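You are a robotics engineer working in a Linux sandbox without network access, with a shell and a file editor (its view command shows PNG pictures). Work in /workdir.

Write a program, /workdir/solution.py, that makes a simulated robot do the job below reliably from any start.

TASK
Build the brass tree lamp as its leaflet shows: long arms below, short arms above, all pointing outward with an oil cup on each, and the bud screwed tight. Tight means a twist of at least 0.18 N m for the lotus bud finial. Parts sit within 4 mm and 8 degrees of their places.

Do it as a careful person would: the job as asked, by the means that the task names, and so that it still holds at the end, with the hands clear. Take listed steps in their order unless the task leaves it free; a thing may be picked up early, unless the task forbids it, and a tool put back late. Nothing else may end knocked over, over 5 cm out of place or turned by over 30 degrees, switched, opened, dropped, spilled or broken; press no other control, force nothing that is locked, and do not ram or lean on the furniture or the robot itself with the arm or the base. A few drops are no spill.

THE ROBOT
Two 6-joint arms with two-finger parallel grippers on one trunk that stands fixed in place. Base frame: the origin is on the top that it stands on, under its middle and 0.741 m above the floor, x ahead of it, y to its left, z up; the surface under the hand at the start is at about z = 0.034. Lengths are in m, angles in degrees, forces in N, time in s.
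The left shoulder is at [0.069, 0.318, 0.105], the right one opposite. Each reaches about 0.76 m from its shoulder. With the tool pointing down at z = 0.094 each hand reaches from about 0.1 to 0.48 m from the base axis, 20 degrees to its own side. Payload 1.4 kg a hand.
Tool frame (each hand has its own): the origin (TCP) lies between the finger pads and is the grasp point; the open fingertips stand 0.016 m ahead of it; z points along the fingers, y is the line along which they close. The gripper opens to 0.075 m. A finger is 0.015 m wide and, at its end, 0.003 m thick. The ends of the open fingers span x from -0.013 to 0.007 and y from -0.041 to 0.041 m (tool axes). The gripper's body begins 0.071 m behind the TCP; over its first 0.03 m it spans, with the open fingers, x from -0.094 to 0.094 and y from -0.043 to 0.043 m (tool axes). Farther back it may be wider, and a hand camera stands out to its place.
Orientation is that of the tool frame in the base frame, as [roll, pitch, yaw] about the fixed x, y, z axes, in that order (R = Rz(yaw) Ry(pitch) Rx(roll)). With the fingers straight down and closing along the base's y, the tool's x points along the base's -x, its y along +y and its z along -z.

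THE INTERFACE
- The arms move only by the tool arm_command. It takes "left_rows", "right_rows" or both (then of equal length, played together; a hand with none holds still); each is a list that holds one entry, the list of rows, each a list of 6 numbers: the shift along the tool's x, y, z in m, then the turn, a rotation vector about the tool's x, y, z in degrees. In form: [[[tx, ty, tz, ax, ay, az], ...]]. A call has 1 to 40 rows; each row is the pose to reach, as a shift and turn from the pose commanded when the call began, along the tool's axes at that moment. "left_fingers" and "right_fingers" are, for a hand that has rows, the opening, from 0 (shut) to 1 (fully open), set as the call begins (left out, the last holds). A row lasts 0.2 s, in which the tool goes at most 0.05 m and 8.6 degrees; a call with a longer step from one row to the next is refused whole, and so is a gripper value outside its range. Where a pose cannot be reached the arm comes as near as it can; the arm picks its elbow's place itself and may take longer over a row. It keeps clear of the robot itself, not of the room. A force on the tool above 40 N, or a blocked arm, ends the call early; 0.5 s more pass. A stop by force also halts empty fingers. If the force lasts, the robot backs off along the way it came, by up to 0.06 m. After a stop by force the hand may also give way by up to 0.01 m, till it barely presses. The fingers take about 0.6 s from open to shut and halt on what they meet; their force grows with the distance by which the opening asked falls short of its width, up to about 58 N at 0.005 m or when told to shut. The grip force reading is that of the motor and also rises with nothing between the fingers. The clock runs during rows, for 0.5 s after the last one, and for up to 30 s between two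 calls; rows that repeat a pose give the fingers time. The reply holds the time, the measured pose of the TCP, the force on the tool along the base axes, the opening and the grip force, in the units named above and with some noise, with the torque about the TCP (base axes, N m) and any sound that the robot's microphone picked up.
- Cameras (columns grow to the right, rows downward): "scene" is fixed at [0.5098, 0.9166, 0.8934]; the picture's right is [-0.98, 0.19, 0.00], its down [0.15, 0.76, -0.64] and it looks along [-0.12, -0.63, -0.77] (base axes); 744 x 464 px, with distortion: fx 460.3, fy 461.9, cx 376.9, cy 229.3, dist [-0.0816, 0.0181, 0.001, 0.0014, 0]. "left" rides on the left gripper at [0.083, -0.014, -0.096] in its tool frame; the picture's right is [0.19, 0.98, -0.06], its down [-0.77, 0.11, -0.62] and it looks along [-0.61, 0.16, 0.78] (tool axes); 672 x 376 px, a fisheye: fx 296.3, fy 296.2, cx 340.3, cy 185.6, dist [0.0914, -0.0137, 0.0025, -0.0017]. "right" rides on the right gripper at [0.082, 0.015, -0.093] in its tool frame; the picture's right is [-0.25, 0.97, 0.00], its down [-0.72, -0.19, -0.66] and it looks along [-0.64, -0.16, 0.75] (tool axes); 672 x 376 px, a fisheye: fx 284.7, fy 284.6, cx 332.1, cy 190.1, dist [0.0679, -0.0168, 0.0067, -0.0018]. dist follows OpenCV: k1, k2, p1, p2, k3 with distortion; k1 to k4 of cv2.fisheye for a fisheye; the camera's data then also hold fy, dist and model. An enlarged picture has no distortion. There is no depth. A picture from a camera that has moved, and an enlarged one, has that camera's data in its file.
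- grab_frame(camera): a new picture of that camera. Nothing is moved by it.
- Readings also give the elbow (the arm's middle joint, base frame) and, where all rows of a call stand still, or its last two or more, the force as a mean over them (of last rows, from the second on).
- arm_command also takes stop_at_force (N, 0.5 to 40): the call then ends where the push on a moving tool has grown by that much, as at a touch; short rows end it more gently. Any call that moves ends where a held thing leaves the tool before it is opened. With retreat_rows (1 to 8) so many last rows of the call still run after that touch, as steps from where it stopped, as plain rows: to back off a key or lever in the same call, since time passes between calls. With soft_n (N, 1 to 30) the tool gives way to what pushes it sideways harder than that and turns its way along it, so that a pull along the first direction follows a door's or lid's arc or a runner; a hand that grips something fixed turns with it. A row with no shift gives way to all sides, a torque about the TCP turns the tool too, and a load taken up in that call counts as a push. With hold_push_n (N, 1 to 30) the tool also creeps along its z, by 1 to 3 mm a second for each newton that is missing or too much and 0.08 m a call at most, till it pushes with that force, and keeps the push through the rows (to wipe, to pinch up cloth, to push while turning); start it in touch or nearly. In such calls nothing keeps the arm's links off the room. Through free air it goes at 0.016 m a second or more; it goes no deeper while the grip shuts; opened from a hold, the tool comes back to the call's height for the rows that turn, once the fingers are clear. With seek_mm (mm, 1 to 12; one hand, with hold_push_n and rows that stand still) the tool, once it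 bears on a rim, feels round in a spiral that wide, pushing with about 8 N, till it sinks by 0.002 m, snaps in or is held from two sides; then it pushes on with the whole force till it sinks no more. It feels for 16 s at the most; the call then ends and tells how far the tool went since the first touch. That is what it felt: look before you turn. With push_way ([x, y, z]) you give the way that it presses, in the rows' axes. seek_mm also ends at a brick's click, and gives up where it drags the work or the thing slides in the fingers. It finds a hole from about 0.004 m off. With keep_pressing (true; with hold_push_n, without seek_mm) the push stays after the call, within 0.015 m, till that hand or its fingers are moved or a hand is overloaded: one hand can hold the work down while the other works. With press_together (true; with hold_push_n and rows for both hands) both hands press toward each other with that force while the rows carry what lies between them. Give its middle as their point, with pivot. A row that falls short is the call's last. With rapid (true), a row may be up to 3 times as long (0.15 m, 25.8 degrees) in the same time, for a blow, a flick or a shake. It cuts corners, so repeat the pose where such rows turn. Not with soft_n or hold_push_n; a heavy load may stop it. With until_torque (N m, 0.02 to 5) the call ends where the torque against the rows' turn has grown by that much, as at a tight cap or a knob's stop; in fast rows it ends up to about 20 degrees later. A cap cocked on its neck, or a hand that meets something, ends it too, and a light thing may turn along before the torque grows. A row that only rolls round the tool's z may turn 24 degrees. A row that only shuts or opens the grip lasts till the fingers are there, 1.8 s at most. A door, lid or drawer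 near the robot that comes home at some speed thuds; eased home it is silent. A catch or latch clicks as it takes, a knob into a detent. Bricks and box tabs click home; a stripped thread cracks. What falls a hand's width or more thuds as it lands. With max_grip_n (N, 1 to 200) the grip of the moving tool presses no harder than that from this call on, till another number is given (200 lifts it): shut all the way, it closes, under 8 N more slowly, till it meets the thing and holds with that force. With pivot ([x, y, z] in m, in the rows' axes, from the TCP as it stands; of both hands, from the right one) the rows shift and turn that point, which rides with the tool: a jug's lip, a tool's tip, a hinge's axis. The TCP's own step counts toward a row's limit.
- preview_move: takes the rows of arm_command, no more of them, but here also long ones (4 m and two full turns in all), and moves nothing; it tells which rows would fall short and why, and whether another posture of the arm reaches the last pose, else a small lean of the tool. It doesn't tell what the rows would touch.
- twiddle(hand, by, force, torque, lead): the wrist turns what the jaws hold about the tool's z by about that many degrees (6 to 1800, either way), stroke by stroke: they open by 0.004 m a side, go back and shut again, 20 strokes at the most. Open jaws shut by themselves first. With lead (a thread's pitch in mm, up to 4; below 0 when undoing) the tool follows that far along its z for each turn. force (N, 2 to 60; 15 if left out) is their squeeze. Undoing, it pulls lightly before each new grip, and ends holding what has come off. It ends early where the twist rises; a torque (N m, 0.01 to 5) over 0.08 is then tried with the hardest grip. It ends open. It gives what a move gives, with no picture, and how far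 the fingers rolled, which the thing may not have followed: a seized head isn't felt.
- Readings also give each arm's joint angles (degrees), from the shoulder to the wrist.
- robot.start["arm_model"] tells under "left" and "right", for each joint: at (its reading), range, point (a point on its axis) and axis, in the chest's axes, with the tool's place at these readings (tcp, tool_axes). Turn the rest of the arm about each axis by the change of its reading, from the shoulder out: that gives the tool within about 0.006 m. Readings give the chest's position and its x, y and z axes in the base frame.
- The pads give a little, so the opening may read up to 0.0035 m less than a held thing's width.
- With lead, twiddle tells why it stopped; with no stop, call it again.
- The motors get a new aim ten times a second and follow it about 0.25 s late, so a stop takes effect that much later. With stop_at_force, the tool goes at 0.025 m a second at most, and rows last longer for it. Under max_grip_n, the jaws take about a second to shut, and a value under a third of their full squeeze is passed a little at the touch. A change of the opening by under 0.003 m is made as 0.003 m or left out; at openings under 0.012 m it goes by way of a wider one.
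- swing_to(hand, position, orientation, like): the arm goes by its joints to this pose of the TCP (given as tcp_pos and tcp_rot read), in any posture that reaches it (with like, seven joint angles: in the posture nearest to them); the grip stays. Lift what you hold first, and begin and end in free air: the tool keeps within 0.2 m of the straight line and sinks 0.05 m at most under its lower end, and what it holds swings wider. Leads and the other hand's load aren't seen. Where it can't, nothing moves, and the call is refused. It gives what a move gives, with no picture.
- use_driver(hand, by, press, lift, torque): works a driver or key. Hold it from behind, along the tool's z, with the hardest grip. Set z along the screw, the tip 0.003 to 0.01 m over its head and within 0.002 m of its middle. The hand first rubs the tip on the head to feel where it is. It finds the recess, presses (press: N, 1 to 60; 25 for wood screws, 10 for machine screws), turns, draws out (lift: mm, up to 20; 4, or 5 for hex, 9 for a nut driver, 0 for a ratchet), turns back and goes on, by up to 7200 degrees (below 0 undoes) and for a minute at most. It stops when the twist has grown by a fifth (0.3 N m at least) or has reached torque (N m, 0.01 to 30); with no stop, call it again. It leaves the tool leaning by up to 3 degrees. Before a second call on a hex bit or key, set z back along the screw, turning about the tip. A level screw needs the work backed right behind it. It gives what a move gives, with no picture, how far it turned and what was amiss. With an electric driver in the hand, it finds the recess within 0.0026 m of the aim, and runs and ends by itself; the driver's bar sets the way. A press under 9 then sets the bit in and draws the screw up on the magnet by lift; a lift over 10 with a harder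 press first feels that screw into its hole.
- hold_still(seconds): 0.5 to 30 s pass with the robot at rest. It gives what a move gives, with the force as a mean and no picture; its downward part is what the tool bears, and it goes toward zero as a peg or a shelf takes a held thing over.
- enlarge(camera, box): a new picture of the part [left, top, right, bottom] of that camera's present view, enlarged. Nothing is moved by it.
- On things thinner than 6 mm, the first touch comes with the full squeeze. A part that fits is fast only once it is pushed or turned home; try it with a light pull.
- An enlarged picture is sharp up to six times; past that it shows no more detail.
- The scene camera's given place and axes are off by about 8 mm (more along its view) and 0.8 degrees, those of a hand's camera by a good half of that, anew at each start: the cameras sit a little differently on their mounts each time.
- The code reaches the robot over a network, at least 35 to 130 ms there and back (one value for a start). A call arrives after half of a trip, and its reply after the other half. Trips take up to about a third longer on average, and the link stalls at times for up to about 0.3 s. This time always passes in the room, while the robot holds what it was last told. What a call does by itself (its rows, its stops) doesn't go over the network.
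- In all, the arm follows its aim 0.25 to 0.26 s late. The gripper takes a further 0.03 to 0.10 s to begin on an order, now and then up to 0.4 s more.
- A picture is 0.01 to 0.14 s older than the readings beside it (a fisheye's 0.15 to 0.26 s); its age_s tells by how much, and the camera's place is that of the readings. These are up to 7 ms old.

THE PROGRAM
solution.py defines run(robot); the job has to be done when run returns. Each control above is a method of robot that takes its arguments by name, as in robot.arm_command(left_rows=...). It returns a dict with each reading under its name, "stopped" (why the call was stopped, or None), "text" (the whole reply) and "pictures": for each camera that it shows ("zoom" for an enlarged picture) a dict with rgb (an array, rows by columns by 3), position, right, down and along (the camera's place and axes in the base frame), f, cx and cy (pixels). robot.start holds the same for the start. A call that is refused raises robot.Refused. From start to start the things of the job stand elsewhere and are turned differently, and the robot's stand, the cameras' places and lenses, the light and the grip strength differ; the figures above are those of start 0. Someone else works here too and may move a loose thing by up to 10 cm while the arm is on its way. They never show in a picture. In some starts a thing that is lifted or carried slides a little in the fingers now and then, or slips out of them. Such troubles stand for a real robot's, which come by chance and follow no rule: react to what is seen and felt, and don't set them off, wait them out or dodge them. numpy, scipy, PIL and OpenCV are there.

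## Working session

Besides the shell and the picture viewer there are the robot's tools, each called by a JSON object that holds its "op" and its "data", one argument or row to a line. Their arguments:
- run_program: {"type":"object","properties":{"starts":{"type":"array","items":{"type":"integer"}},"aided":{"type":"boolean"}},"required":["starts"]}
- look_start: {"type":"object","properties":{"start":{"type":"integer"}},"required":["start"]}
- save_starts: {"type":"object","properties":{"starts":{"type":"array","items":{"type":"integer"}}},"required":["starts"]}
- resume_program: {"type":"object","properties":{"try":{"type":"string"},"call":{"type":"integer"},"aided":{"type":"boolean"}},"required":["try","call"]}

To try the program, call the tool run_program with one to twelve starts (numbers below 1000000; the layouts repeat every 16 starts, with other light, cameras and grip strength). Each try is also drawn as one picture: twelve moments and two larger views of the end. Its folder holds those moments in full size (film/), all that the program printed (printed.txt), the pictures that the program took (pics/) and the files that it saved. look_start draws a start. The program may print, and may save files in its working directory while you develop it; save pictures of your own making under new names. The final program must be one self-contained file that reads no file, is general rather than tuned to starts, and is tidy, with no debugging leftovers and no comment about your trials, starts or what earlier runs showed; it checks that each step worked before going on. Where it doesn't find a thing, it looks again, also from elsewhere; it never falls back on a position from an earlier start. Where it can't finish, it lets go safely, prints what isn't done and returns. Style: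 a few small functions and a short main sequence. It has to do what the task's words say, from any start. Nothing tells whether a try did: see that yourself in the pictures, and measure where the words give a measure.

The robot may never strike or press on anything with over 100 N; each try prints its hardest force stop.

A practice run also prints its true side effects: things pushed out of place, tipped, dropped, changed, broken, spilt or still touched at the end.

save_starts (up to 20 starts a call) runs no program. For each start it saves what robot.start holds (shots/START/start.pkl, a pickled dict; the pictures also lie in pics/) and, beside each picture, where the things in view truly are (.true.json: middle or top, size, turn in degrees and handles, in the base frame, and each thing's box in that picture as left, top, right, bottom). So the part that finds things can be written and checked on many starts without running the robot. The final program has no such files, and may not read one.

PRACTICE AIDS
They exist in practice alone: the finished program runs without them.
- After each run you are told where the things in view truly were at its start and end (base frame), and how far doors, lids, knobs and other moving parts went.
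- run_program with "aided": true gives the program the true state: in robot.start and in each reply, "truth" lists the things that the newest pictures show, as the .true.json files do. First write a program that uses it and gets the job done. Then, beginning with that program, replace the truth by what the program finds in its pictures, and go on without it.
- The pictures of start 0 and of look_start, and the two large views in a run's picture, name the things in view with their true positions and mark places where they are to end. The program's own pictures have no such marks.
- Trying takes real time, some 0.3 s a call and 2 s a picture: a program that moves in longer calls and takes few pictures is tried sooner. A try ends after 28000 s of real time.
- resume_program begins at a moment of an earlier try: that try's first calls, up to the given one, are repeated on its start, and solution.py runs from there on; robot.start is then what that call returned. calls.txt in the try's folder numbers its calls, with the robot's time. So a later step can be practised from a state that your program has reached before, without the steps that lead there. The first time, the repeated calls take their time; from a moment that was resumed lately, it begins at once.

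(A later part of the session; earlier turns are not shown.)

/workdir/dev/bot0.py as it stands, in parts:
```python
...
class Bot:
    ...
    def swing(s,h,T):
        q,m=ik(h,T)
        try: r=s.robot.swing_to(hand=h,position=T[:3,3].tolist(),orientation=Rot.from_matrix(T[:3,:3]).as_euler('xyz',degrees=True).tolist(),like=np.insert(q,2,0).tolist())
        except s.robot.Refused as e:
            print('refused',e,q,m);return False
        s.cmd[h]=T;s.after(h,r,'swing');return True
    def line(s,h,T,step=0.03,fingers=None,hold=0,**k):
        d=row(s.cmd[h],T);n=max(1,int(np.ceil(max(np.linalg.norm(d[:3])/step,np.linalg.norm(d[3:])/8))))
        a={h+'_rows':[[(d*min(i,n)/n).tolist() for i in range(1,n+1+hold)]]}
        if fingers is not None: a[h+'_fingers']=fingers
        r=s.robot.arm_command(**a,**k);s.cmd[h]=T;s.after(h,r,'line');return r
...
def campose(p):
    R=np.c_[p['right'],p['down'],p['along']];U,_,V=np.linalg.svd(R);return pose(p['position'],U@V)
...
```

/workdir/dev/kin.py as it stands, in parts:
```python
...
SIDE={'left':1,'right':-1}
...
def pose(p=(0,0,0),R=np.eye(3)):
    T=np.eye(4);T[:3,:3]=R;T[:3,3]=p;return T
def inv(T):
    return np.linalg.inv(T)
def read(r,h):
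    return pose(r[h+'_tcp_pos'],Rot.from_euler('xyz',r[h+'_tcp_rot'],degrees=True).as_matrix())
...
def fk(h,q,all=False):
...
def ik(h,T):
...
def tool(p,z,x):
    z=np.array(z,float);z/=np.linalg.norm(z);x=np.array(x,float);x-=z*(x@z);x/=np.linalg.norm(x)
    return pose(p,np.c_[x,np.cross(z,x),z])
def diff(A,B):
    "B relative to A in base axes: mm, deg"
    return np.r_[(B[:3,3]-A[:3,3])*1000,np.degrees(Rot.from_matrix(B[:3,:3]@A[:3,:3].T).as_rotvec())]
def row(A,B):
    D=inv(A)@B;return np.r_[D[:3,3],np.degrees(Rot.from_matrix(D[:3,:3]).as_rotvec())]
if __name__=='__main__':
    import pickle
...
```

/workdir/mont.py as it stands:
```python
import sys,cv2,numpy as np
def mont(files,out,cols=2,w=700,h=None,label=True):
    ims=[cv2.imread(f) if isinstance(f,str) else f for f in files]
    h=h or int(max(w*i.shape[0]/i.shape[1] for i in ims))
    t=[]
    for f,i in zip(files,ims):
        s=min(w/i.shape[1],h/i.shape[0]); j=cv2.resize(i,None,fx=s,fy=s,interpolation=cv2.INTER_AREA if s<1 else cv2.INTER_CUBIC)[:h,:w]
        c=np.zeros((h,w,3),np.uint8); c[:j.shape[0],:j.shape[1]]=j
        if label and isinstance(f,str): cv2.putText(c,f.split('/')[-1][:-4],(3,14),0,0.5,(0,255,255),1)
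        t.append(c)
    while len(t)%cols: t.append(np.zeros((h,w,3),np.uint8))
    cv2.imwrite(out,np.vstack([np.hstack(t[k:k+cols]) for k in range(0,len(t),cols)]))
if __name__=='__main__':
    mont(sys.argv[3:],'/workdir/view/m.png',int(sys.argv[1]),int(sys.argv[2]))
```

View /workdir/view/m.png

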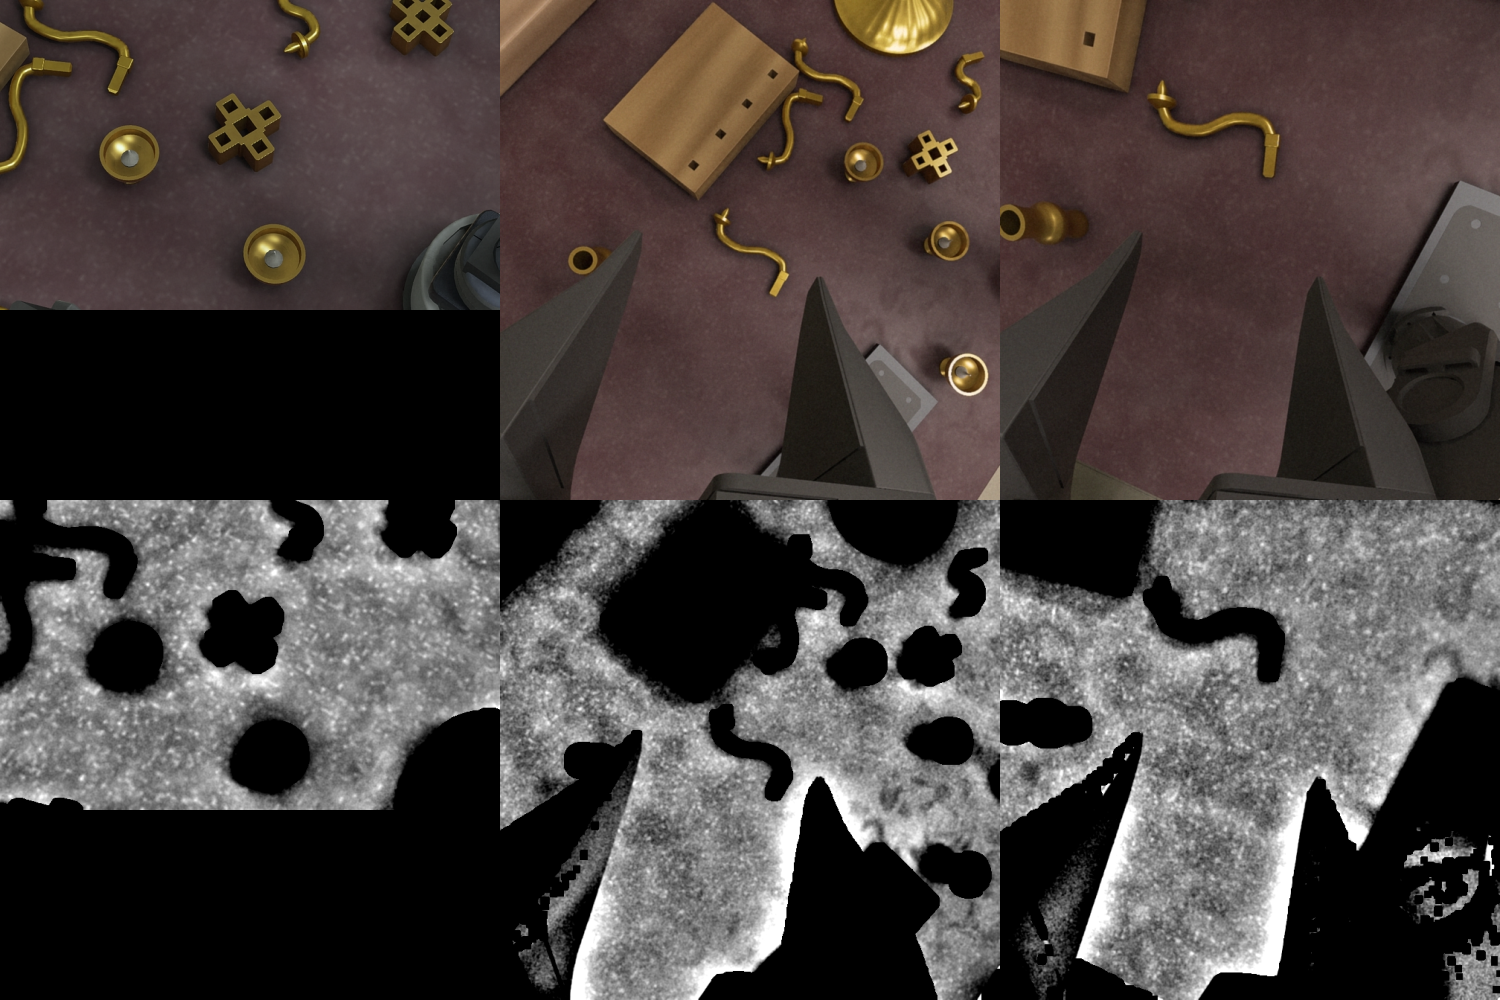

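```bash
cd /workdir; cat > dev/sfm.py <<'E'
import sys; sys.path[:0]=['/workdir/dev','/workdir']
from bot0 import *
import cv2
from scipy.optimize import least_squares
import scipy.sparse as sp, scipy.sparse.linalg as spl
RES=0.001;X0=np.array([-0.15,-0.7]);N=(1100,1500)
def K(p): return np.array([[p['f'],0,p['cx']],[0,p['f'],p['cy']],[0,0,1]])
def Hom(p,C,z):
    W=inv(C);return K(p)@W[:3]@np.array([[RES,0,X0[0]],[0,RES,X0[1]],[0,0,z],[0,0,1]])
def ortho(p,C,z):
    c=cv2.GaussianBlur(p['rgb'].astype(np.float32),(0,0),2)
    m=((c[...,0]>1.12*c[...,1])&(c[...,2]>0.72*c[...,1])&(c[...,0]-c[...,1]>1.6*(c[...,1]-c[...,2]))).astype(np.uint8);m=cv2.erode(m,np.ones((7,7)))
    H=Hom(p,C,z);fl=cv2.WARP_INVERSE_MAP|cv2.INTER_LINEAR
    g=cv2.warpPerspective(cv2.GaussianBlur(np.log(p['rgb'].astype(np.float32).mean(2)+8),(0,0),0.8),H,N,flags=fl);m=cv2.warpPerspective(m.astype(np.float32),H,N,flags=fl)
    yy,xx=np.mgrid[:N[1],:N[0]];d=np.hypot(xx*RES+X0[0]-C[0,3],yy*RES+X0[1]-C[1,3])
    m=((m>0.99)&(d<1.5*C[2,3])).astype(np.float32)
    bl=lambda s:cv2.GaussianBlur(g*m,(0,0),s)/(cv2.GaussianBlur(m,(0,0),s)+1e-6)
    return (np.clip(bl(0.8)-bl(4),-0.06,0.06)*m*2000).astype(np.int8),cv2.erode(m.astype(np.uint8),np.ones((25,25)))[::25,::25]
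def match(A,B,S,nmax):
    out=[];c=np.argwhere(A[1]&B[1])*25;w=20
    for y,x in c[np.random.permutation(len(c))[:nmax]]:
        if min(x,y)<w+S or x>=N[0]-w-S or y>=N[1]-w-S: continue
        r=cv2.matchTemplate(B[0][y-w-S:y+w+S+1,x-w-S:x+w+S+1].astype(np.float32),A[0][y-w:y+w+1,x-w:x+w+1].astype(np.float32),cv2.TM_CCORR_NORMED)
        _,v,_,(i,j)=cv2.minMaxLoc(r)
        if v>0.5 and 0<i<2*S and 0<j<2*S:
            dx=0.5*(r[j,i-1]-r[j,i+1])/(r[j,i-1]-2*v+r[j,i+1]);dy=0.5*(r[j-1,i]-r[j+1,i])/(r[j-1,i]-2*v+r[j+1,i])
            out.append([x,y,x+i-S+dx,y+j-S+dy])
    return np.array(out).reshape(-1,4)
def skew(v): return np.cross(v[...,None,:],-np.eye(3))
def solve(C,M,z,C0):
    I,J=M[:,0].astype(int),M[:,1].astype(int);n=len(C);C=np.array(C)
    for it in range(25):
        def g(i,d):
            d=np.einsum('nij,nj->ni',C[i,:3,:3],d);t=(z-C[i,2,3])/d[:,2];P=C[i,:3,3]+t[:,None]*d
            A=(np.eye(3)-d[:,:,None]/d[:,2,None,None]*np.array([0,0,1]))[:,:2]
            return P[:,:2],np.concatenate([A,-A@skew(t[:,None]*d)],2)
        a,Ja=g(I,M[:,2:5]);b,Jb=g(J,M[:,5:8]);r=a-b;e=np.linalg.norm(r,axis=1);s=max(np.median(e)*2,2e-4);w=1/np.sqrt(1+(e/s)**4)/s
        rows=np.repeat(np.arange(2*len(M)),12);cols=np.concatenate([I[:,None]*6+np.arange(6),J[:,None]*6+np.arange(6)],1).repeat(2,0).ravel()
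        Jm=sp.csr_matrix(((np.concatenate([Ja,-Jb],2)*w[:,None,None]).ravel(),(rows,cols)),shape=(2*len(M),6*n))
        pw=np.tile([1/0.02]*3+[1/0.1]*3,n);pw[:6]=[1/1e-6]*3+[1/0.014,1/0.014,1e6];pr=np.concatenate([diff(A,B)*([1e-3]*3+[np.pi/180]*3) for A,B in zip(C0,C)])
        d=-np.linalg.solve((Jm.T@Jm).toarray()+np.diag(pw**2),Jm.T@(r*w[:,None]).ravel()+pw**2*pr).reshape(n,6)
        C[:,:3,3]+=d[:,:3];C[:,:3,:3]=Rot.from_rotvec(d[:,3:]).as_matrix()@C[:,:3,:3]
    cnt=np.bincount(np.r_[I[e<2*s],J[e<2*s]],minlength=n);print('matches',len(M),'med mm',np.median(e)*1000,'weak',(cnt<30).sum())
    return C,cnt
if __name__=='__main__':
    run=sys.argv[1]
    L=pickle.load(open(f'runs/{run}/log.pkl','rb'));Z=[l for l in L if l[0]=='pic' and l[6]];st=L[0][1]
    z=st['truth'][0]['foot_top_z'][0];idx=[];C=[campose(Z[0][2])]
    for l in Z:
        if l[1]=='scene': idx.append(0)
        else: idx.append(len(C));C.append(campose(l[2]))
    C0=np.array(C)
    for S,nm in[(45,8),(12,20),(4,40)]:
        O=[ortho(l[2],C[i],z) for l,i in zip(Z,idx)];M=[]
        for a in range(len(Z)):
            for b in range(a):
                if idx[a]==idx[b]: continue
                m=match(O[a],O[b],S,nm)
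                if len(m)<3: continue
                ray=lambda k,u:np.c_[u,np.ones(len(u))]@(inv(K(Z[k][2]))@Hom(Z[k][2],C[idx[k]],z)).T
                M.append(np.c_[np.full(len(m),idx[a]),np.full(len(m),idx[b]),ray(a,m[:,:2]),ray(b,m[:,2:])])
        C,cnt=solve(C,np.vstack(M),z,C0)
    print('scene',diff(C0[0],C[0]))
    pickle.dump([(l[1],l[3],C0[i],C[i],cnt[i]) for l,i in zip(Z,idx) if i],open(f'dev/sfm_{run}.pkl','wb'))
E
export OMP_NUM_THREADS=1; time (python3 dev/sfm.py 006_start12 & python3 dev/sfm.py 006_start4; wait; python3 dev/sfm.py 006_start9)
```

```text
matches 12978 med mm 0.19730217244052253 weak 0
matches 31785 med mm 0.09779848810753586 weak 0
matches 43334 med mm 0.09830732511353464 weak 0
scene [ 0.   0.  -0.  -0.6 -0.1  0. ]
matches 15679 med mm 0.18847894994261596 weak 0
matches 37597 med mm 0.15317906592110858 weak 0
matches 53831 med mm 0.15550774298250192 weak 0
scene [-0.    0.   -0.    0.42  0.61 -0.  ]
matches 4253 med mm 0.1570680828069399 weak 0
matches 9262 med mm 0.08669639826091378 weak 0
matches 14148 med mm 0.0881398847397902 weak 0
scene [ 0.   -0.   -0.   -0.01  0.52  0.  ]
real	1m54.712s
user	3m0.240s
sys	0m7.985s
```

```bash
cd /workdir; cat > dev/errfit.py <<'E'
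import sys; sys.path[:0]=['/workdir/dev','/workdir']
from bot0 import *
from scipy.optimize import least_squares
def ex(v): return pose(v[:3]*1e-3,Rot.from_rotvec(np.radians(v[3:])).as_matrix())
MASS=[(1,1.47,[0,0,0.132]),(2,0.98,[0.12,0,0.054]),(3,0.47,[0.06,0,0.055]),(4,0.4,[0.035,0,0]),(6,0.7,[-0.04,0,-0.1])]
def grav(h,q):
    s=SIDE[h];F=fk(h,q,True);ax=[-s*F[0][:3,2],F[1][:3,1],F[2][:3,1],F[3][:3,1],s*F[4][:3,2],-s*F[5][:3,0]]
    return np.array([sum(ax[j]@np.cross(F[k][:3,:3]@c+F[k][:3,3]-F[j][:3,3],[0,0,-9.81*m]) for k,m,c in MASS if k>=j) for j in range(6)])
if __name__=='__main__':
  for run in sys.argv[1:]:
    D=pickle.load(open(f'dev/sfm_{run}.pkl','rb'))
    for h in SIDE:
        d=[x for x in D if x[0]==h]
        if not d: continue
        M=inv(read(d[0][1],h))@d[0][2];Q=np.array([ik(h,read(x[1],h))[0] for x in d]);G=np.array([grav(h,q) for q in Q])
        E=np.array([diff(read(x[1],h),x[3]@inv(M)) for x in d]);print(run,h,'raw mean',E.mean(0),'sd',E.std(0))
        def res(x,mode):
            r=[]
            for k,o in enumerate(d):
                dq=x[:6]+(x[6:12]*G[k] if mode>0 else 0)+(x[22:28]*np.tanh(G[k]/0.05) if mode>1 else 0)
                C=o[3].copy();C[:3,3]*=1+x[18]/1000;C=ex(np.array([x[19],x[20],0,0,0,x[21]]))@C
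                r.append(diff(fk(h,Q[k]+dq)@ex(x[12:18]),C@inv(M)))
            return np.array(r)
        for mode in (0,1,2):
            f=least_squares(lambda x:np.r_[(res(x,mode)*[1,1,1,4,4,4]).ravel(),x*0.1,x[15:18]],np.zeros(28),loss='soft_l1');x=f.x
            print('  mode',mode,'rms',res(x,mode).std(0),'off',x[:6],'flex',x[6:12],'\n      mount',x[12:18],'gauge',x[18:22],'lash',x[22:28])
E
python3 dev/errfit.py 006_start12 006_start4 006_start9
```

```text
006_start12 left raw mean [ 5.4  -8.88 -7.65  0.12 -0.78 -0.66] sd [3.29 1.52 1.41 0.34 0.18 0.11]
  mode 0 rms [1.1  0.78 0.84 0.33 0.22 0.13] off [-0.6   0.43 -0.34 -0.75  0.32  0.22] flex [-0. -0.  0.  0. -0. -0.] 
      mount [ 0.45 -1.24  4.29 -0.05 -0.22  0.01] gauge [15.96  0.47 -1.41  1.58] lash [0. 0. 0. 0. 0. 0.]
  mode 1 rms [0.88 0.59 0.72 0.32 0.16 0.12] off [-0.29 -0.27 -1.02 -0.86  0.45  0.39] flex [ 0.    0.07  0.18  0.34 -0.    6.79] 
      mount [ 0.01 -1.76  4.42  0.07 -0.2   0.01] gauge [14.24 -1.32 -1.01  1.43] lash [0. 0. 0. 0. 0. 0.]
  mode 2 rms [0.85 0.56 0.74 0.34 0.14 0.13] off [-0.24 -0.15 -0.48 -1.09  0.45  0.4 ] flex [ 0.    0.07  0.17  0.3  -0.14  0.04] 
      mount [ 0.09 -1.75  4.27  0.07 -0.2   0.01] gauge [14.4  -1.8  -0.86  1.38] lash [ 0.   -0.15 -0.48  0.25  0.05  0.41]
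006_start12 right raw mean [ 3.64 -4.11 -6.44 -3.04  1.2   0.18] sd [4.02 4.8  4.88 1.54 0.95 0.44]
  mode 0 rms [0.93 0.86 1.43 0.47 0.18 0.27] off [-2.91 -0.22  0.76  2.35  1.43 -1.54] flex [ 0. -0. -0.  0. -0. -0.] 
      mount [ 0.   -0.5  -2.21 -0.19 -0.13 -0.01] gauge [16.   -1.24  1.96 -2.25] lash [0. 0. 0. 0. 0. 0.]
  mode 1 rms [1.12 0.8  0.91 0.32 0.24 0.26] off [-3.03 -0.62  2.14  1.96  1.4  -1.65] flex [ 0.    0.09 -0.15  0.23 -1.26  0.21] 
      mount [-0.88 -0.71 -3.26 -0.15 -0.56 -0.01] gauge [12.97 -1.21  0.83 -2.3 ] lash [0. 0. 0. 0. 0. 0.]
  mode 2 rms [1.06 0.79 0.93 0.32 0.23 0.25] off [-3.02 -0.59  1.09  2.02  1.39 -1.62] flex [ 0.    0.1  -0.16  0.25 -1.73  0.72] 
      mount [-0.65 -0.63 -3.3  -0.17 -0.49 -0.01] gauge [13.07 -1.14  1.   -2.31] lash [-0.   -0.06  1.09 -0.08  0.26 -0.08]
006_start4 left raw mean [-3.74 -6.16 -0.8   0.15  2.98  0.77] sd [2.49 4.27 3.64 1.93 1.07 0.4 ]
  mode 0 rms [1.06 0.77 0.58 0.38 0.22 0.16] off [-0.46 -0.09  0.56  2.67  0.79  1.68] flex [ 0.  0. -0. -0.  0. -0.] 
      mount [-1.44 -0.88 -2.63 -0.12  0.19 -0.01] gauge [-1.85  0.11  4.38  1.11] lash [0. 0. 0. 0. 0. 0.]
  mode 1 rms [0.82 0.74 0.58 0.4  0.13 0.14] off [-0.17 -0.37  0.48  2.43  0.83  1.7 ] flex [-0.    0.02  0.02  0.58  0.42 -2.17] 
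      mount [-1.54 -0.91 -2.15 -0.05  0.36 -0.01] gauge [-3.66 -0.98  5.18  0.84] lash [0. 0. 0. 0. 0. 0.]
  mode 2 rms [0.81 0.74 0.57 0.4  0.13 0.14] off [-0.18 -0.19  0.23  2.41  0.82  1.7 ] flex [-0.    0.03  0.03  0.56  0.32 -0.19] 
      mount [-1.46 -0.92 -2.18 -0.05  0.38 -0.01] gauge [-3.59 -0.93  5.13  0.86] lash [-0.   -0.19  0.23  0.04  0.05 -0.15]
006_start4 right raw mean [-13.57 -14.73   4.91   2.04   1.84  -0.64] sd [3.26 2.84 4.18 0.84 0.83 0.84]
  mode 0 rms [0.88 0.64 0.81 0.22 0.17 0.14] off [ 0.66  0.13  0.15  0.88 -3.25 -0.1 ] flex [ 0.  0.  0. -0.  0.  0.] 
      mount [ 1.09 -3.55 -4.94  0.31 -0.21  0.02] gauge [-2.   -1.58  8.44  2.1 ] lash [0. 0. 0. 0. 0. 0.]
  mode 1 rms [0.57 0.74 0.76 0.17 0.1  0.14] off [ 0.44 -0.39  0.91  0.54 -3.16 -0.05] flex [ 0.    0.05 -0.09  0.59  0.06  5.02] 
      mount [ 0.73 -3.25 -4.73  0.23 -0.16  0.02] gauge [-4.22 -0.52  8.2   1.84] lash [0. 0. 0. 0. 0. 0.]
  mode 2 rms [0.52 0.73 0.79 0.16 0.08 0.14] off [ 0.44 -0.2   0.45  0.28 -3.15 -0.02] flex [-0.    0.05 -0.08  0.51 -0.12  0.11] 
      mount [ 0.78 -3.26 -4.83  0.23 -0.15  0.02] gauge [-4.2  -0.52  8.21  1.82] lash [-0.   -0.2   0.45  0.31  0.06  0.32]
006_start9 left raw mean [-6.56 -0.72 -4.83 -1.44  0.86  0.35] sd [3.55 3.93 4.56 1.29 0.77 0.4 ]
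  mode 0 rms [0.71 0.7  1.7  0.51 0.27 0.14] off [ 0.04 -0.22  0.44  1.07 -1.14  0.74] flex [ 0. -0.  0.  0. -0.  0.] 
      mount [ 1.37 -3.5   2.9   0.63  0.51  0.02] gauge [ 9.63  1.5  -6.08  0.09] lash [0. 0. 0. 0. 0. 0.]
  mode 1 rms [0.44 0.73 1.75 0.53 0.18 0.12] off [ 0.28 -0.6   0.04  0.84 -1.16  0.72] flex [ 0.    0.03  0.08  0.49  0.78 -3.83] 
      mount [ 1.55 -3.51  3.4   0.63  0.74  0.02] gauge [ 8.48  0.03 -5.37 -0.18] lash [0. 0. 0. 0. 0. 0.]
  mode 2 rms [0.43 0.71 1.78 0.53 0.19 0.12] off [ 0.32 -0.3   0.01  0.86 -1.15  0.7 ] flex [-0.    0.03  0.08  0.41  1.42 -0.06] 
      mount [ 1.27 -3.5   3.57  0.62  0.66  0.02] gauge [ 8.53 -0.16 -5.28 -0.23] lash [-0.   -0.3   0.01  0.08 -0.3  -0.2 ]
```

```bash
cd /workdir; python3 -c "import matplotlib" ; cat > dev/plot.py <<'E'
import cv2,numpy as np
def scatter(x,y,c=None,title='',w=280,h=200,ylim=None):
    im=np.full((h,w,3),255,np.uint8);x=np.asarray(x,float);y=np.asarray(y,float)
    x0,x1=x.min(),x.max()+1e-9;y0,y1=ylim or (y.min(),y.max()+1e-9)
    f=lambda a,b:(int(10+(a-x0)/(x1-x0)*(w-20)),int(h-10-(b-y0)/(y1-y0)*(h-30)))
    cv2.line(im,f(x0,0),f(x1,0),(200,200,200));cv2.line(im,f(np.clip(0,x0,x1),y0),f(np.clip(0,x0,x1),y1),(200,200,200))
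    for k in range(len(x)): cv2.circle(im,f(x[k],y[k]),2,(0,0,255) if c is not None and c[k] else (255,0,0),-1)
    cv2.putText(im,f'{title} x[{x0:.3g},{x1:.3g}] y[{y0:.3g},{y1:.3g}]',(2,12),0,0.38,(0,0,0));cv2.rectangle(im,(0,0),(w-1,h-1),(0,0,0));return im
E
cat > /tmp/a.py <<'E'
import sys; sys.path[:0]=['/workdir/dev','/workdir']
from errfit import *
from plot import *
rows=[]
for run,h in [('006_start9','left'),('006_start4','left'),('006_start12','right')]:
    D=pickle.load(open(f'dev/sfm_{run}.pkl','rb'));d=[x for x in D if x[0]==h]
    M=inv(read(d[0][1],h))@d[0][2];Q=np.array([ik(h,read(x[1],h))[0] for x in d]);G=np.array([grav(h,q) for q in Q])
    def res(x):
        r=[]
        for k,o in enumerate(d):
            C=o[3].copy();C[:3,3]*=1+x[18]/1000;C=ex(np.array([x[19],x[20],0,0,0,x[21]]))@C
            r.append(ik(h,C@inv(M)@inv(ex(x[12:18])))[0]-Q[k]-x[:6]-x[6:12]*G[k]*[0,1,1,1,0,0])
        return np.array(r)
    x=least_squares(lambda x:np.r_[(res(x)*[8,8,5,4,3,3]).ravel(),x*0.1,x[15:18]],np.zeros(22),loss='soft_l1').x
    r=res(x);print(x,r.std(0));dirn=np.diff(Q,axis=0,prepend=Q[:1])>0
    rows.append(np.hstack([scatter(Q[:,j],r[:,j],dirn[:,j],f'q{j+1}',ylim=(-1,1)) for j in range(6)]))
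    rows.append(np.hstack([scatter(G[:,j],r[:,j],dirn[:,j],f'g{j+1}',ylim=(-1,1)) for j in range(6)]))
cv2.imwrite('view/m.png',np.vstack(rows))
E
python3 /tmp/a.py
```

```text
[ 0.85 -0.25 -0.1   0.63 -1.03  0.85  0.    0.    0.13  0.37 -0.   -0.    1.12 -3.35  3.15  0.67  0.63  0.02  5.47 -0.53 -4.45 -0.61] [0.18 0.21 0.24 0.21 0.52 0.18]
[-0.01  0.   -0.17  2.41  0.83  1.75 -0.    0.03  0.11  0.45  0.    0.   -1.8  -1.11 -1.96 -0.01  0.29 -0.01 -5.6   0.79  5.26  0.76] [0.18 0.19 0.32 0.26 0.37 0.17]
[-2.89 -0.14  2.89  1.74  1.61 -1.61  0.    0.03 -0.31  0.38 -0.   -0.    0.29 -0.69 -3.01 -0.04 -0.22 -0.01 12.24 -0.99  0.39 -2.05] [0.24 0.24 0.19 0.24 0.4  0.32]Traceback (most recent call last):
  File "<string>", line 1, in <module>
    import matplotlib
ModuleNotFoundError: No module named 'matplotlib'
```

View /workdir/view/m.png

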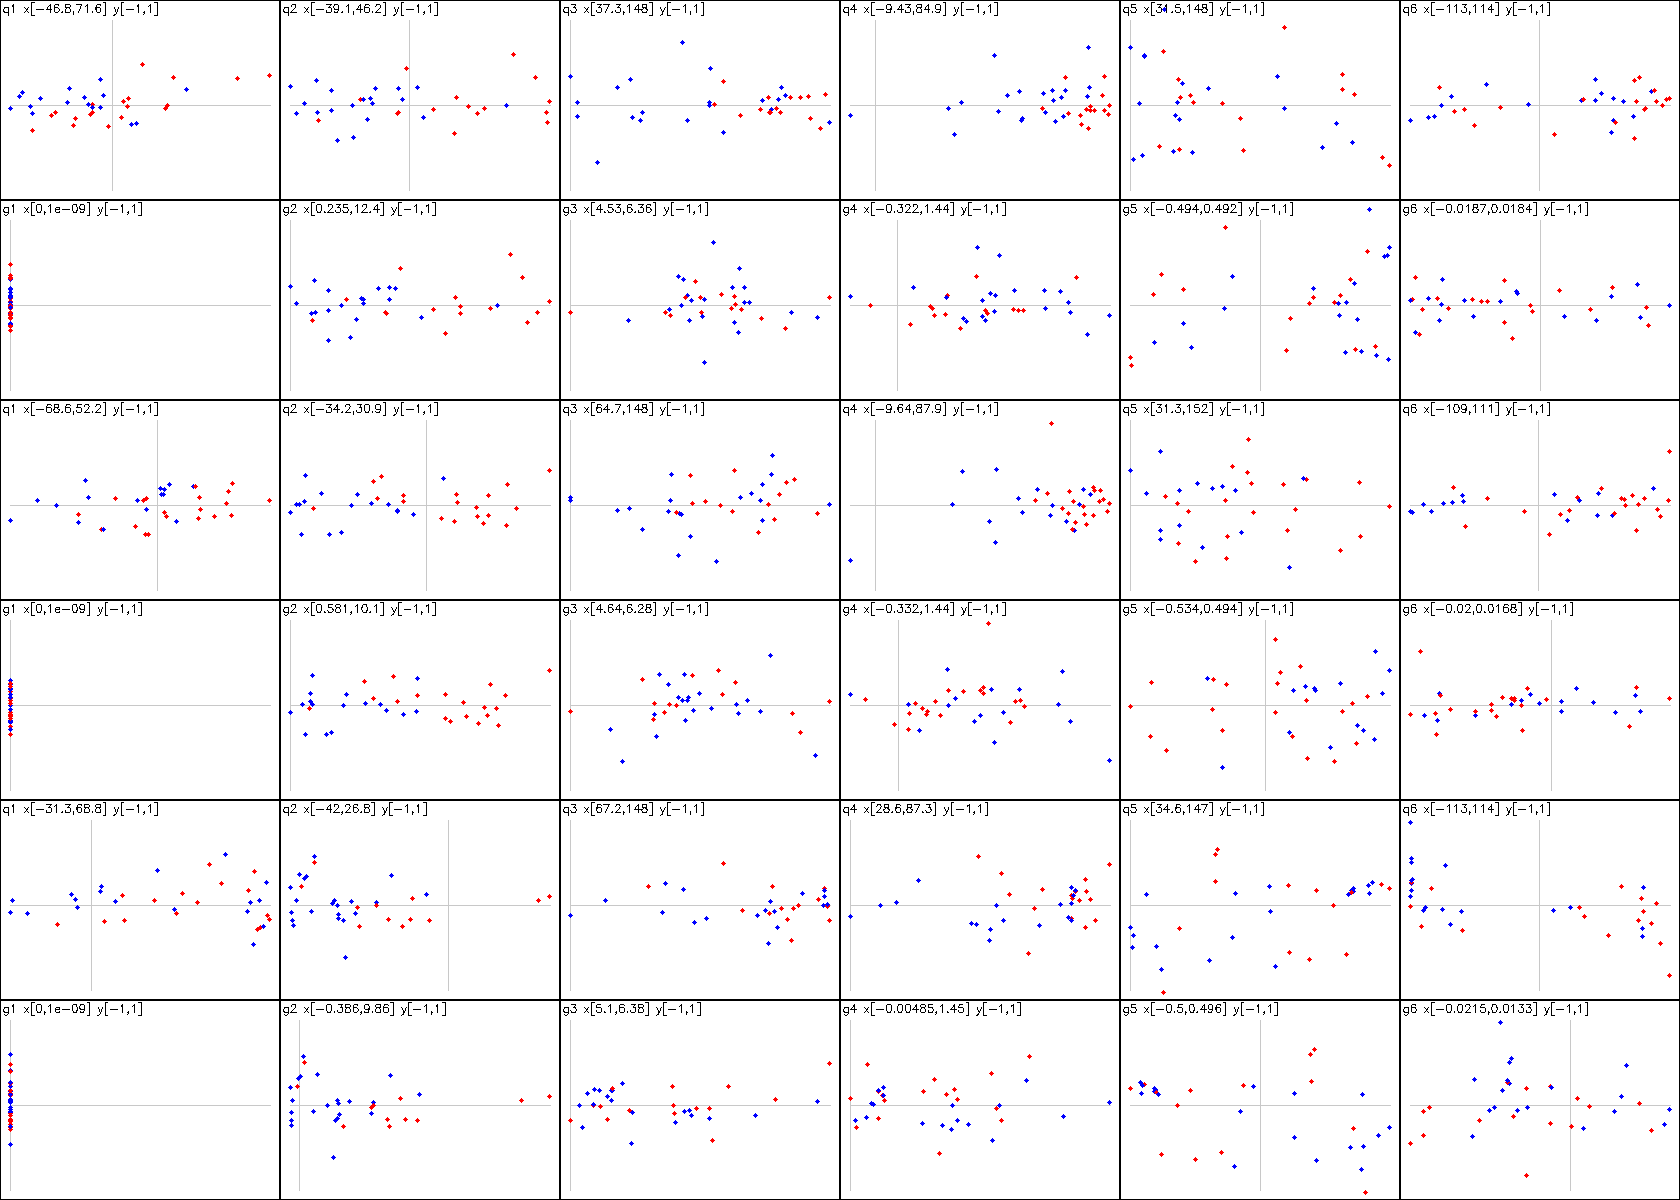

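```bash
cd /workdir; cat > /tmp/a.py <<'E'
import sys; sys.path[:0]=['/workdir/dev','/workdir']
from errfit import *
def tw(ax,pt,p): return np.r_[np.cross(ax,p-pt)*np.pi/180*1000,ax]
for run,h in [('006_start9','left'),('006_start4','left'),('006_start4','right'),('006_start12','left'),('006_start12','right')]:
    D=pickle.load(open(f'dev/sfm_{run}.pkl','rb'));d=[x for x in D if x[0]==h]
    Ms=np.array([inv(read(x[1],h))@x[2] for x in d]);print(run,h,'mount spread',np.array([diff(Ms[0],m) for m in Ms]).std(0))
    M=Ms[0];Fe={};Y=[]
    for o in d:
        T=o[2]@inv(M);q=ik(h,T)[0];F=fk(h,q,True);s=SIDE[h];p=T[:3,3];g=grav(h,q);Y.append(diff(T,o[3]@inv(M)))
        ax=[-s*F[0][:3,2],F[1][:3,1],F[2][:3,1],F[3][:3,1],s*F[4][:3,2],-s*F[5][:3,0]];f={}
        for j in range(6):
            t=tw(ax[j],F[j][:3,3],p);f[f'*off{j+1}']=t;f[f'flex{j+1}']=t*g[j];f[f'lin{j+1}']=t*q[j]/60;f[f'sg{j+1}']=t*np.sign(g[j])
            for k in (1,2,3): f[f'sin{k}_{j+1}']=t*np.sin(k*np.radians(q[j]));f[f'cos{k}_{j+1}']=t*np.cos(k*np.radians(q[j]))
        for a in range(3):
            f[f'*mt{a}']=np.r_[T[:3,a],0,0,0];f[f'*mr{a}']=tw(T[:3,a],o[2][:3,3],p);f[f'*wt{a}']=np.r_[np.eye(3)[a],0,0,0];f[f'wr{a}']=tw(np.eye(3)[a],F[0][:3,3],p);f[f'wrtcp{a}']=tw(np.eye(3)[a],p,p)
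            for j in range(5): f[f'L{j}r{a}']=tw(F[j][:3,a],F[j][:3,3],p);f[f'L{j}t{a}']=np.r_[F[j][:3,a],0,0,0];f[f'L{j}rtcp{a}']=tw(F[j][:3,a],p,p)
        f['*scale']=np.r_[o[2][:3,3],0,0,0]
        for k in f: Fe.setdefault(k,[]).append(f[k])
    W=np.array([1,1,1,5,5,5]);y=(np.array(Y)*W).ravel();Fe={k:(np.array(v)*W).ravel() for k,v in Fe.items()}
    S=[k for k in Fe if k[0]=='*']
    def fit(S):
        A=np.array([Fe[k] for k in S]).T;x=np.linalg.solve(A.T@A+0.01*np.eye(len(S)),A.T@y);return x,y-A@x
    print('  base',(fit(S)[1].reshape(-1,6)/W).std(0))
    for it in range(6):
        k=min((k for k in Fe if k not in S),key=lambda k:(fit(S+[k])[1]**2).sum());S.append(k);x,r=fit(S);print('  ',k,round(x[-1],2),(r.reshape(-1,6)/W).std(0))
E
python3 /tmp/a.py
```

```text
006_start9 left mount spread [0.13 0.17 0.16 0.09 0.06 0.07]
  base [0.52 0.77 1.67 0.53 0.27 0.13]
   wr1 -1.48 [0.49 0.74 0.6  0.13 0.2  0.15]
   flex2 0.04 [0.46 0.62 0.35 0.1  0.15 0.15]
   flex4 0.31 [0.4  0.61 0.36 0.09 0.1  0.14]
   flex5 0.63 [0.38 0.61 0.34 0.05 0.09 0.11]
   wr0 0.13 [0.37 0.6  0.2  0.04 0.07 0.11]
   sg4 0.11 [0.33 0.59 0.22 0.04 0.06 0.11]
006_start4 left mount spread [0.19 0.17 0.16 0.04 0.04 0.03]
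  base [0.52 0.68 0.57 0.36 0.22 0.16]
   wr1 -0.9 [0.48 0.67 0.46 0.13 0.19 0.17]
   flex4 0.4 [0.42 0.65 0.44 0.1  0.12 0.17]
   flex5 0.61 [0.42 0.64 0.44 0.08 0.11 0.15]
   wr0 -0.17 [0.43 0.6  0.33 0.07 0.11 0.13]
   sin2_2 0.17 [0.4  0.57 0.2  0.06 0.09 0.13]
   cos3_4 -0.12 [0.36 0.59 0.18 0.06 0.08 0.13]
006_start4 right mount spread [0.17 0.15 0.14 0.03 0.04 0.03]
  base [0.74 0.74 0.77 0.21 0.18 0.15]
   wr1 -0.73 [0.58 0.59 0.39 0.14 0.18 0.15]
   wr0 -0.4 [0.49 0.48 0.3  0.13 0.15 0.14]
   flex4 0.33 [0.42 0.47 0.3  0.12 0.12 0.13]
   sin2_5 0.24 [0.43 0.48 0.31 0.09 0.11 0.12]
   flex2 0.04 [0.41 0.46 0.26 0.05 0.07 0.12]
   cos3_1 0.07 [0.41 0.46 0.25 0.05 0.07 0.11]
006_start12 left mount spread [0.15 0.2  0.16 0.06 0.05 0.04]
  base [1.03 0.81 0.79 0.31 0.23 0.13]
   wr1 -0.94 [0.6  0.48 0.36 0.17 0.18 0.12]
   wr0 0.38 [0.5  0.43 0.34 0.14 0.13 0.12]
   lin3 -0.22 [0.48 0.42 0.32 0.11 0.11 0.11]
   flex5 0.46 [0.48 0.45 0.3  0.09 0.1  0.11]
   cos1_4 0.66 [0.44 0.41 0.28 0.07 0.07 0.1 ]
   cos2_1 0.08 [0.43 0.41 0.27 0.07 0.07 0.09]
006_start12 right mount spread [0.16 0.16 0.16 0.05 0.07 0.03]
  base [0.85 0.97 1.26 0.43 0.16 0.28]
   wr1 -1.1 [0.51 0.65 0.54 0.2  0.19 0.24]
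   lin6 -0.17 [0.51 0.58 0.48 0.18 0.17 0.18]
   flex2 0.06 [0.54 0.51 0.31 0.15 0.15 0.17]
   sg6 -0.13 [0.53 0.51 0.31 0.14 0.12 0.17]
   sin2_5 0.23 [0.5  0.53 0.27 0.13 0.11 0.16]
   flex4 0.3 [0.49 0.53 0.26 0.13 0.09 0.15]
```

```bash
cd /workdir
cat > solution.py <<'E'
import sys; sys.path.insert(0,'/workdir/dev')
from bot0 import *
import re
def run(robot):
    b=Bot(robot);rng=np.random.default_rng(1)
    b.swing('left',tool([0.40,0.3,0.35],[1,0,-1],[0,0,-1]))
    b.swing('right',tool([0.40,-0.3,0.35],[1,0,-1],[0,0,-1]))
    out=[]
    for h in SIDE:
      q0=ik(h,b.cmd[h])[0]
      for k in range(250):
        q=rng.uniform([-100,-80,20,-60,10,-116],[120,60,172,86,170,116]);Q=np.linspace(q0,q,41)[1:]
        if fk(h,q)[2,3]<0: continue
        try: t=robot.preview_move(**{h+'_rows':[[row(b.cmd[h],fk(h,x)).tolist() for x in Q]]})['text']
        except robot.Refused as e: continue
        m=re.search(r'\(row (\d+): ([^;]*)',t);out.append((h,Q,int(m[1]) if m else None,m[2] if m else t))
    pickle.dump((out,b.r),open('self.pkl','wb'))
    P=np.array([0.38,0,0.3])
    L=tool(P,[0.6,-1,-0.3],[0,0,-1]);b.swing('left',L);b.line('left',L,fingers=0.12)
    for z,x in [([0.6,1,-0.3],[0,0,-1]),([-0.3,1,0.2],[0,0,-1]),([-0.3,1,0.2],[-1,0,0]),([0.6,1,-0.3],[1,0,0])]:
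        R=tool(P,z,x)@pose([0,0,-0.1])
        if not b.swing('right',R): continue
        for op in (0.12,0.35,1):
            b.line('right',R,fingers=op,hold=3)
            print(z,x,op,re.sub(r'row [\d, ]+\(','(',robot.preview_move(right_rows=[[[0,0,0.003*i,0,0,0] for i in range(1,41)]])['text']))
E
```

```text
(no output)
```

{"op": "run_program", "data": {
  "starts": [28],
  "aided": true
}}

```text
start 28: the program ran to its end; ended at 91 s after 465 calls; force stops 0; side effects: none; picture: runs/007_start28/film.png
truly, at the start (base frame, m): lamp foot middle [0.364, -0.12, 0.081], turned -91.0 degrees; large cross middle [0.202, -0.001, 0.002], turned 71.0 degrees; long lamp arm middle [0.332, 0.089, -0.001], turned 124.0 degrees; oil cup middle [0.255, -0.293, 0.007], turned 46.0 degrees; long lamp arm middle [0.271, 0.218, -0.001], turned 16.0 degrees; oil cup middle [0.25, 0.068, 0.007], turned 64.0 degrees; long lamp arm middle [0.349, 0.017, -0.001], turned 17.0 degrees; oil cup middle [0.025, 0.152, 0.007], turned -152.0 degrees; long lamp arm middle [0.519, -0.079, -0.001], turned 115.0 degrees; oil cup middle [0.129, 0.064, 0.007], turned -118.0 degrees; small cross middle [0.153, -0.153, 0.002], turned -99.0 degrees; short lamp arm middle [0.227, -0.107, 0.0], turned 155.0 degrees; oil cup middle [0.329, -0.304, 0.007], turned 108.0 degrees; short lamp arm middle [0.303, -0.387, 0.0], turned 112.0 degrees; oil cup middle [0.488, -0.198, 0.007], turned 150.0 degrees; short lamp arm middle [0.178, -0.424, 0.0], turned 47.0 degrees
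truly, at the end (base frame, m): lamp foot middle [0.364, -0.12, 0.081], turned -91.0 degrees; large cross middle [0.202, -0.001, 0.002], turned 71.0 degrees; long lamp arm middle [0.332, 0.089, -0.001], turned 124.0 degrees; oil cup middle [0.255, -0.293, 0.007], turned 46.0 degrees; long lamp arm middle [0.271, 0.218, -0.001], turned 16.0 degrees; oil cup middle [0.25, 0.068, 0.007], turned 64.0 degrees; long lamp arm middle [0.349, 0.017, -0.001], turned 17.0 degrees; oil cup middle [0.025, 0.152, 0.007], turned -152.0 degrees; long lamp arm middle [0.519, -0.079, -0.001], turned 115.0 degrees; oil cup middle [0.129, 0.064, 0.007], turned -118.0 degrees; small cross middle [0.153, -0.153, 0.002], turned -99.0 degrees; short lamp arm middle [0.227, -0.107, 0.0], turned 155.0 degrees; oil cup middle [0.329, -0.304, 0.007], turned 108.0 degrees; short lamp arm middle [0.303, -0.387, 0.0], turned 112.0 degrees; oil cup middle [0.488, -0.198, 0.007], turned 150.0 degrees; short lamp arm middle [0.178, -0.424, 0.0], turned 47.0 degrees
.56 -0.49] dq [ 0.02  0.17 -0.25  0.45  0.33  0.3 ] F [1.0, -0.2, 0.7] op 0.075 0.1 None {}
line right t 79.7 err [-0.37 -0.85 -0.91 -0.07  0.4  -0.27] dq [-0.08 -0.03 -0.05  0.35  0.23  0.2 ] F [0.6, 0.0, 0.2] op 0.0083 0.0 None {'left_mean force': [0.66, -0.32, 0.4], 'right_mean force': [0.4, 0.05, 0.66], "right joints allow a turn about the tool's z of": [130.0, -110.0]}
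[0.6, 1, -0.3] [0, 0, -1] 0.12 every row is in reach
line right t 81.6 err [-0.07 -0.85 -0.71  0.13  0.36  0.12] dq [-0.28 -0.03  0.05  0.15 -0.37  0.2 ] F [0.0, 0.0, 0.3] op 0.0264 0.1 None {'left_mean force': [0.38, -0.37, 0.05], 'right_mean force': [0.04, 0.35, 0.8], "right joints allow a turn about the tool's z of": [130.0, -110.0]}
[0.6, 1, -0.3] [0, 0, -1] 0.35 every row is in reach
line right t 83.6 err [ 0.03  0.15 -0.11 -0.06  0.24  0.04] dq [-0.08  0.17 -0.15  0.15 -0.07  0.1 ] F [-0.8, -0.9, -1.8] op 0.0749 0.0 None {'left_mean force': [0.52, -0.38, 0.3], 'right_mean force': [-0.33, -0.39, -0.56], "right joints allow a turn about the tool's z of": [130.0, -110.0]}
[0.6, 1, -0.3] [0, 0, -1] 1 every row is in reach
refused it found no way there; nothing moved [   5.97   44.42   71.59 -160.19   15.21  135.21] -72.19491477722207
refused it found no way there; nothing moved [   8.03   56.94   59.38 -154.53   13.85 -144.19] -66.52803655171678
swing right t 85.5 err [-0.47 -0.15 -1.81 -0.12  0.44 -0.01] dq [ 0.   -0.05  0.01  0.37  0.09  0.2 ] F [0.4, -0.2, -0.5] op 0.0749 0.1 None {}
line right t 87.4 err [-0.27  0.15 -1.11 -0.08  0.31 -0.  ] dq [ 0.1  -0.05  0.01  0.17  0.09  0.2 ] F [0.5, 0.0, 1.4] op 0.0082 0.0 None {'left_mean force': [0.6, -0.4, 0.26], 'right_mean force': [0.36, -0.11, 0.42], "right joints allow a turn about the tool's z of": [230.0, -10.0]}
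[0.6, 1, -0.3] [1, 0, 0] 0.12 every row is in reach
line right t 89.2 err [-0.17  0.05 -0.61  0.01  0.26  0.01] dq [ 0.1   0.05 -0.09  0.27  0.09  0.2 ] F [-0.7, -1.5, -1.0] op 0.0262 0.0 None {'left_mean force': [0.69, -0.25, 0.2], 'right_mean force': [-0.18, -0.34, -0.59], "right joints allow a turn about the tool's z of": [230.0, -10.0]}
[0.6, 1, -0.3] [1, 0, 0] 0.35 every row is in reach
line right t 91.1 err [-0.17 -0.35  0.39  0.01  0.26 -0.09] dq [ 0.    0.05 -0.19  0.27  0.09  0.2 ] F [-0.2, 0.0, 0.1] op 0.075 0.1 None {'left_mean force': [0.72, -0.37, 0.09], 'right_mean force': [-0.19, -0.06, 0.01], "right joints allow a turn about the tool's z of": [230.0, -10.0]}
[0.6, 1, -0.3] [1, 0, 0] 1 every row is in reach
```

```bash
cd /workdir; grep '^\[\|refused' runs/007_start28/printed.txt | cut -c1-200; python3 - <<'E'
import pickle,numpy as np
from collections import Counter
o,_=pickle.load(open('runs/007_start28/self.pkl','rb'))
print(Counter(x[3][:60] for x in o))
E
```

```text
[0.6, 1, -0.3] [0, 0, -1] 0.12 every row is in reach
[0.6, 1, -0.3] [0, 0, -1] 0.35 every row is in reach
[0.6, 1, -0.3] [0, 0, -1] 1 every row is in reach
refused it found no way there; nothing moved [   5.97   44.42   71.59 -160.19   15.21  135.21] -72.19491477722207
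refused it found no way there; nothing moved [   8.03   56.94   59.38 -154.53   13.85 -144.19] -66.52803655171678
[0.6, 1, -0.3] [1, 0, 0] 0.12 every row is in reach
[0.6, 1, -0.3] [1, 0, 0] 0.35 every row is in reach
[0.6, 1, -0.3] [1, 0, 0] 1 every row is in reach
Counter({'every row is in reach': 325, "the arm would meet the robot's body": 66, "the arm can't take that pose from this posture": 20, 'the arm is stretched': 15, 'the arm would meet the other arm': 8, 'joint 6 at its end (1 is at the shoulder)': 6, 'joint 4 at its end (1 is at the shoulder)': 2, 'joint 3 at its end (1 is at the shoulder)': 1, 'joint 5 at its end (1 is at the shoulder)': 1, 'joint 1 at its end (1 is at the shoulder)': 1})
```

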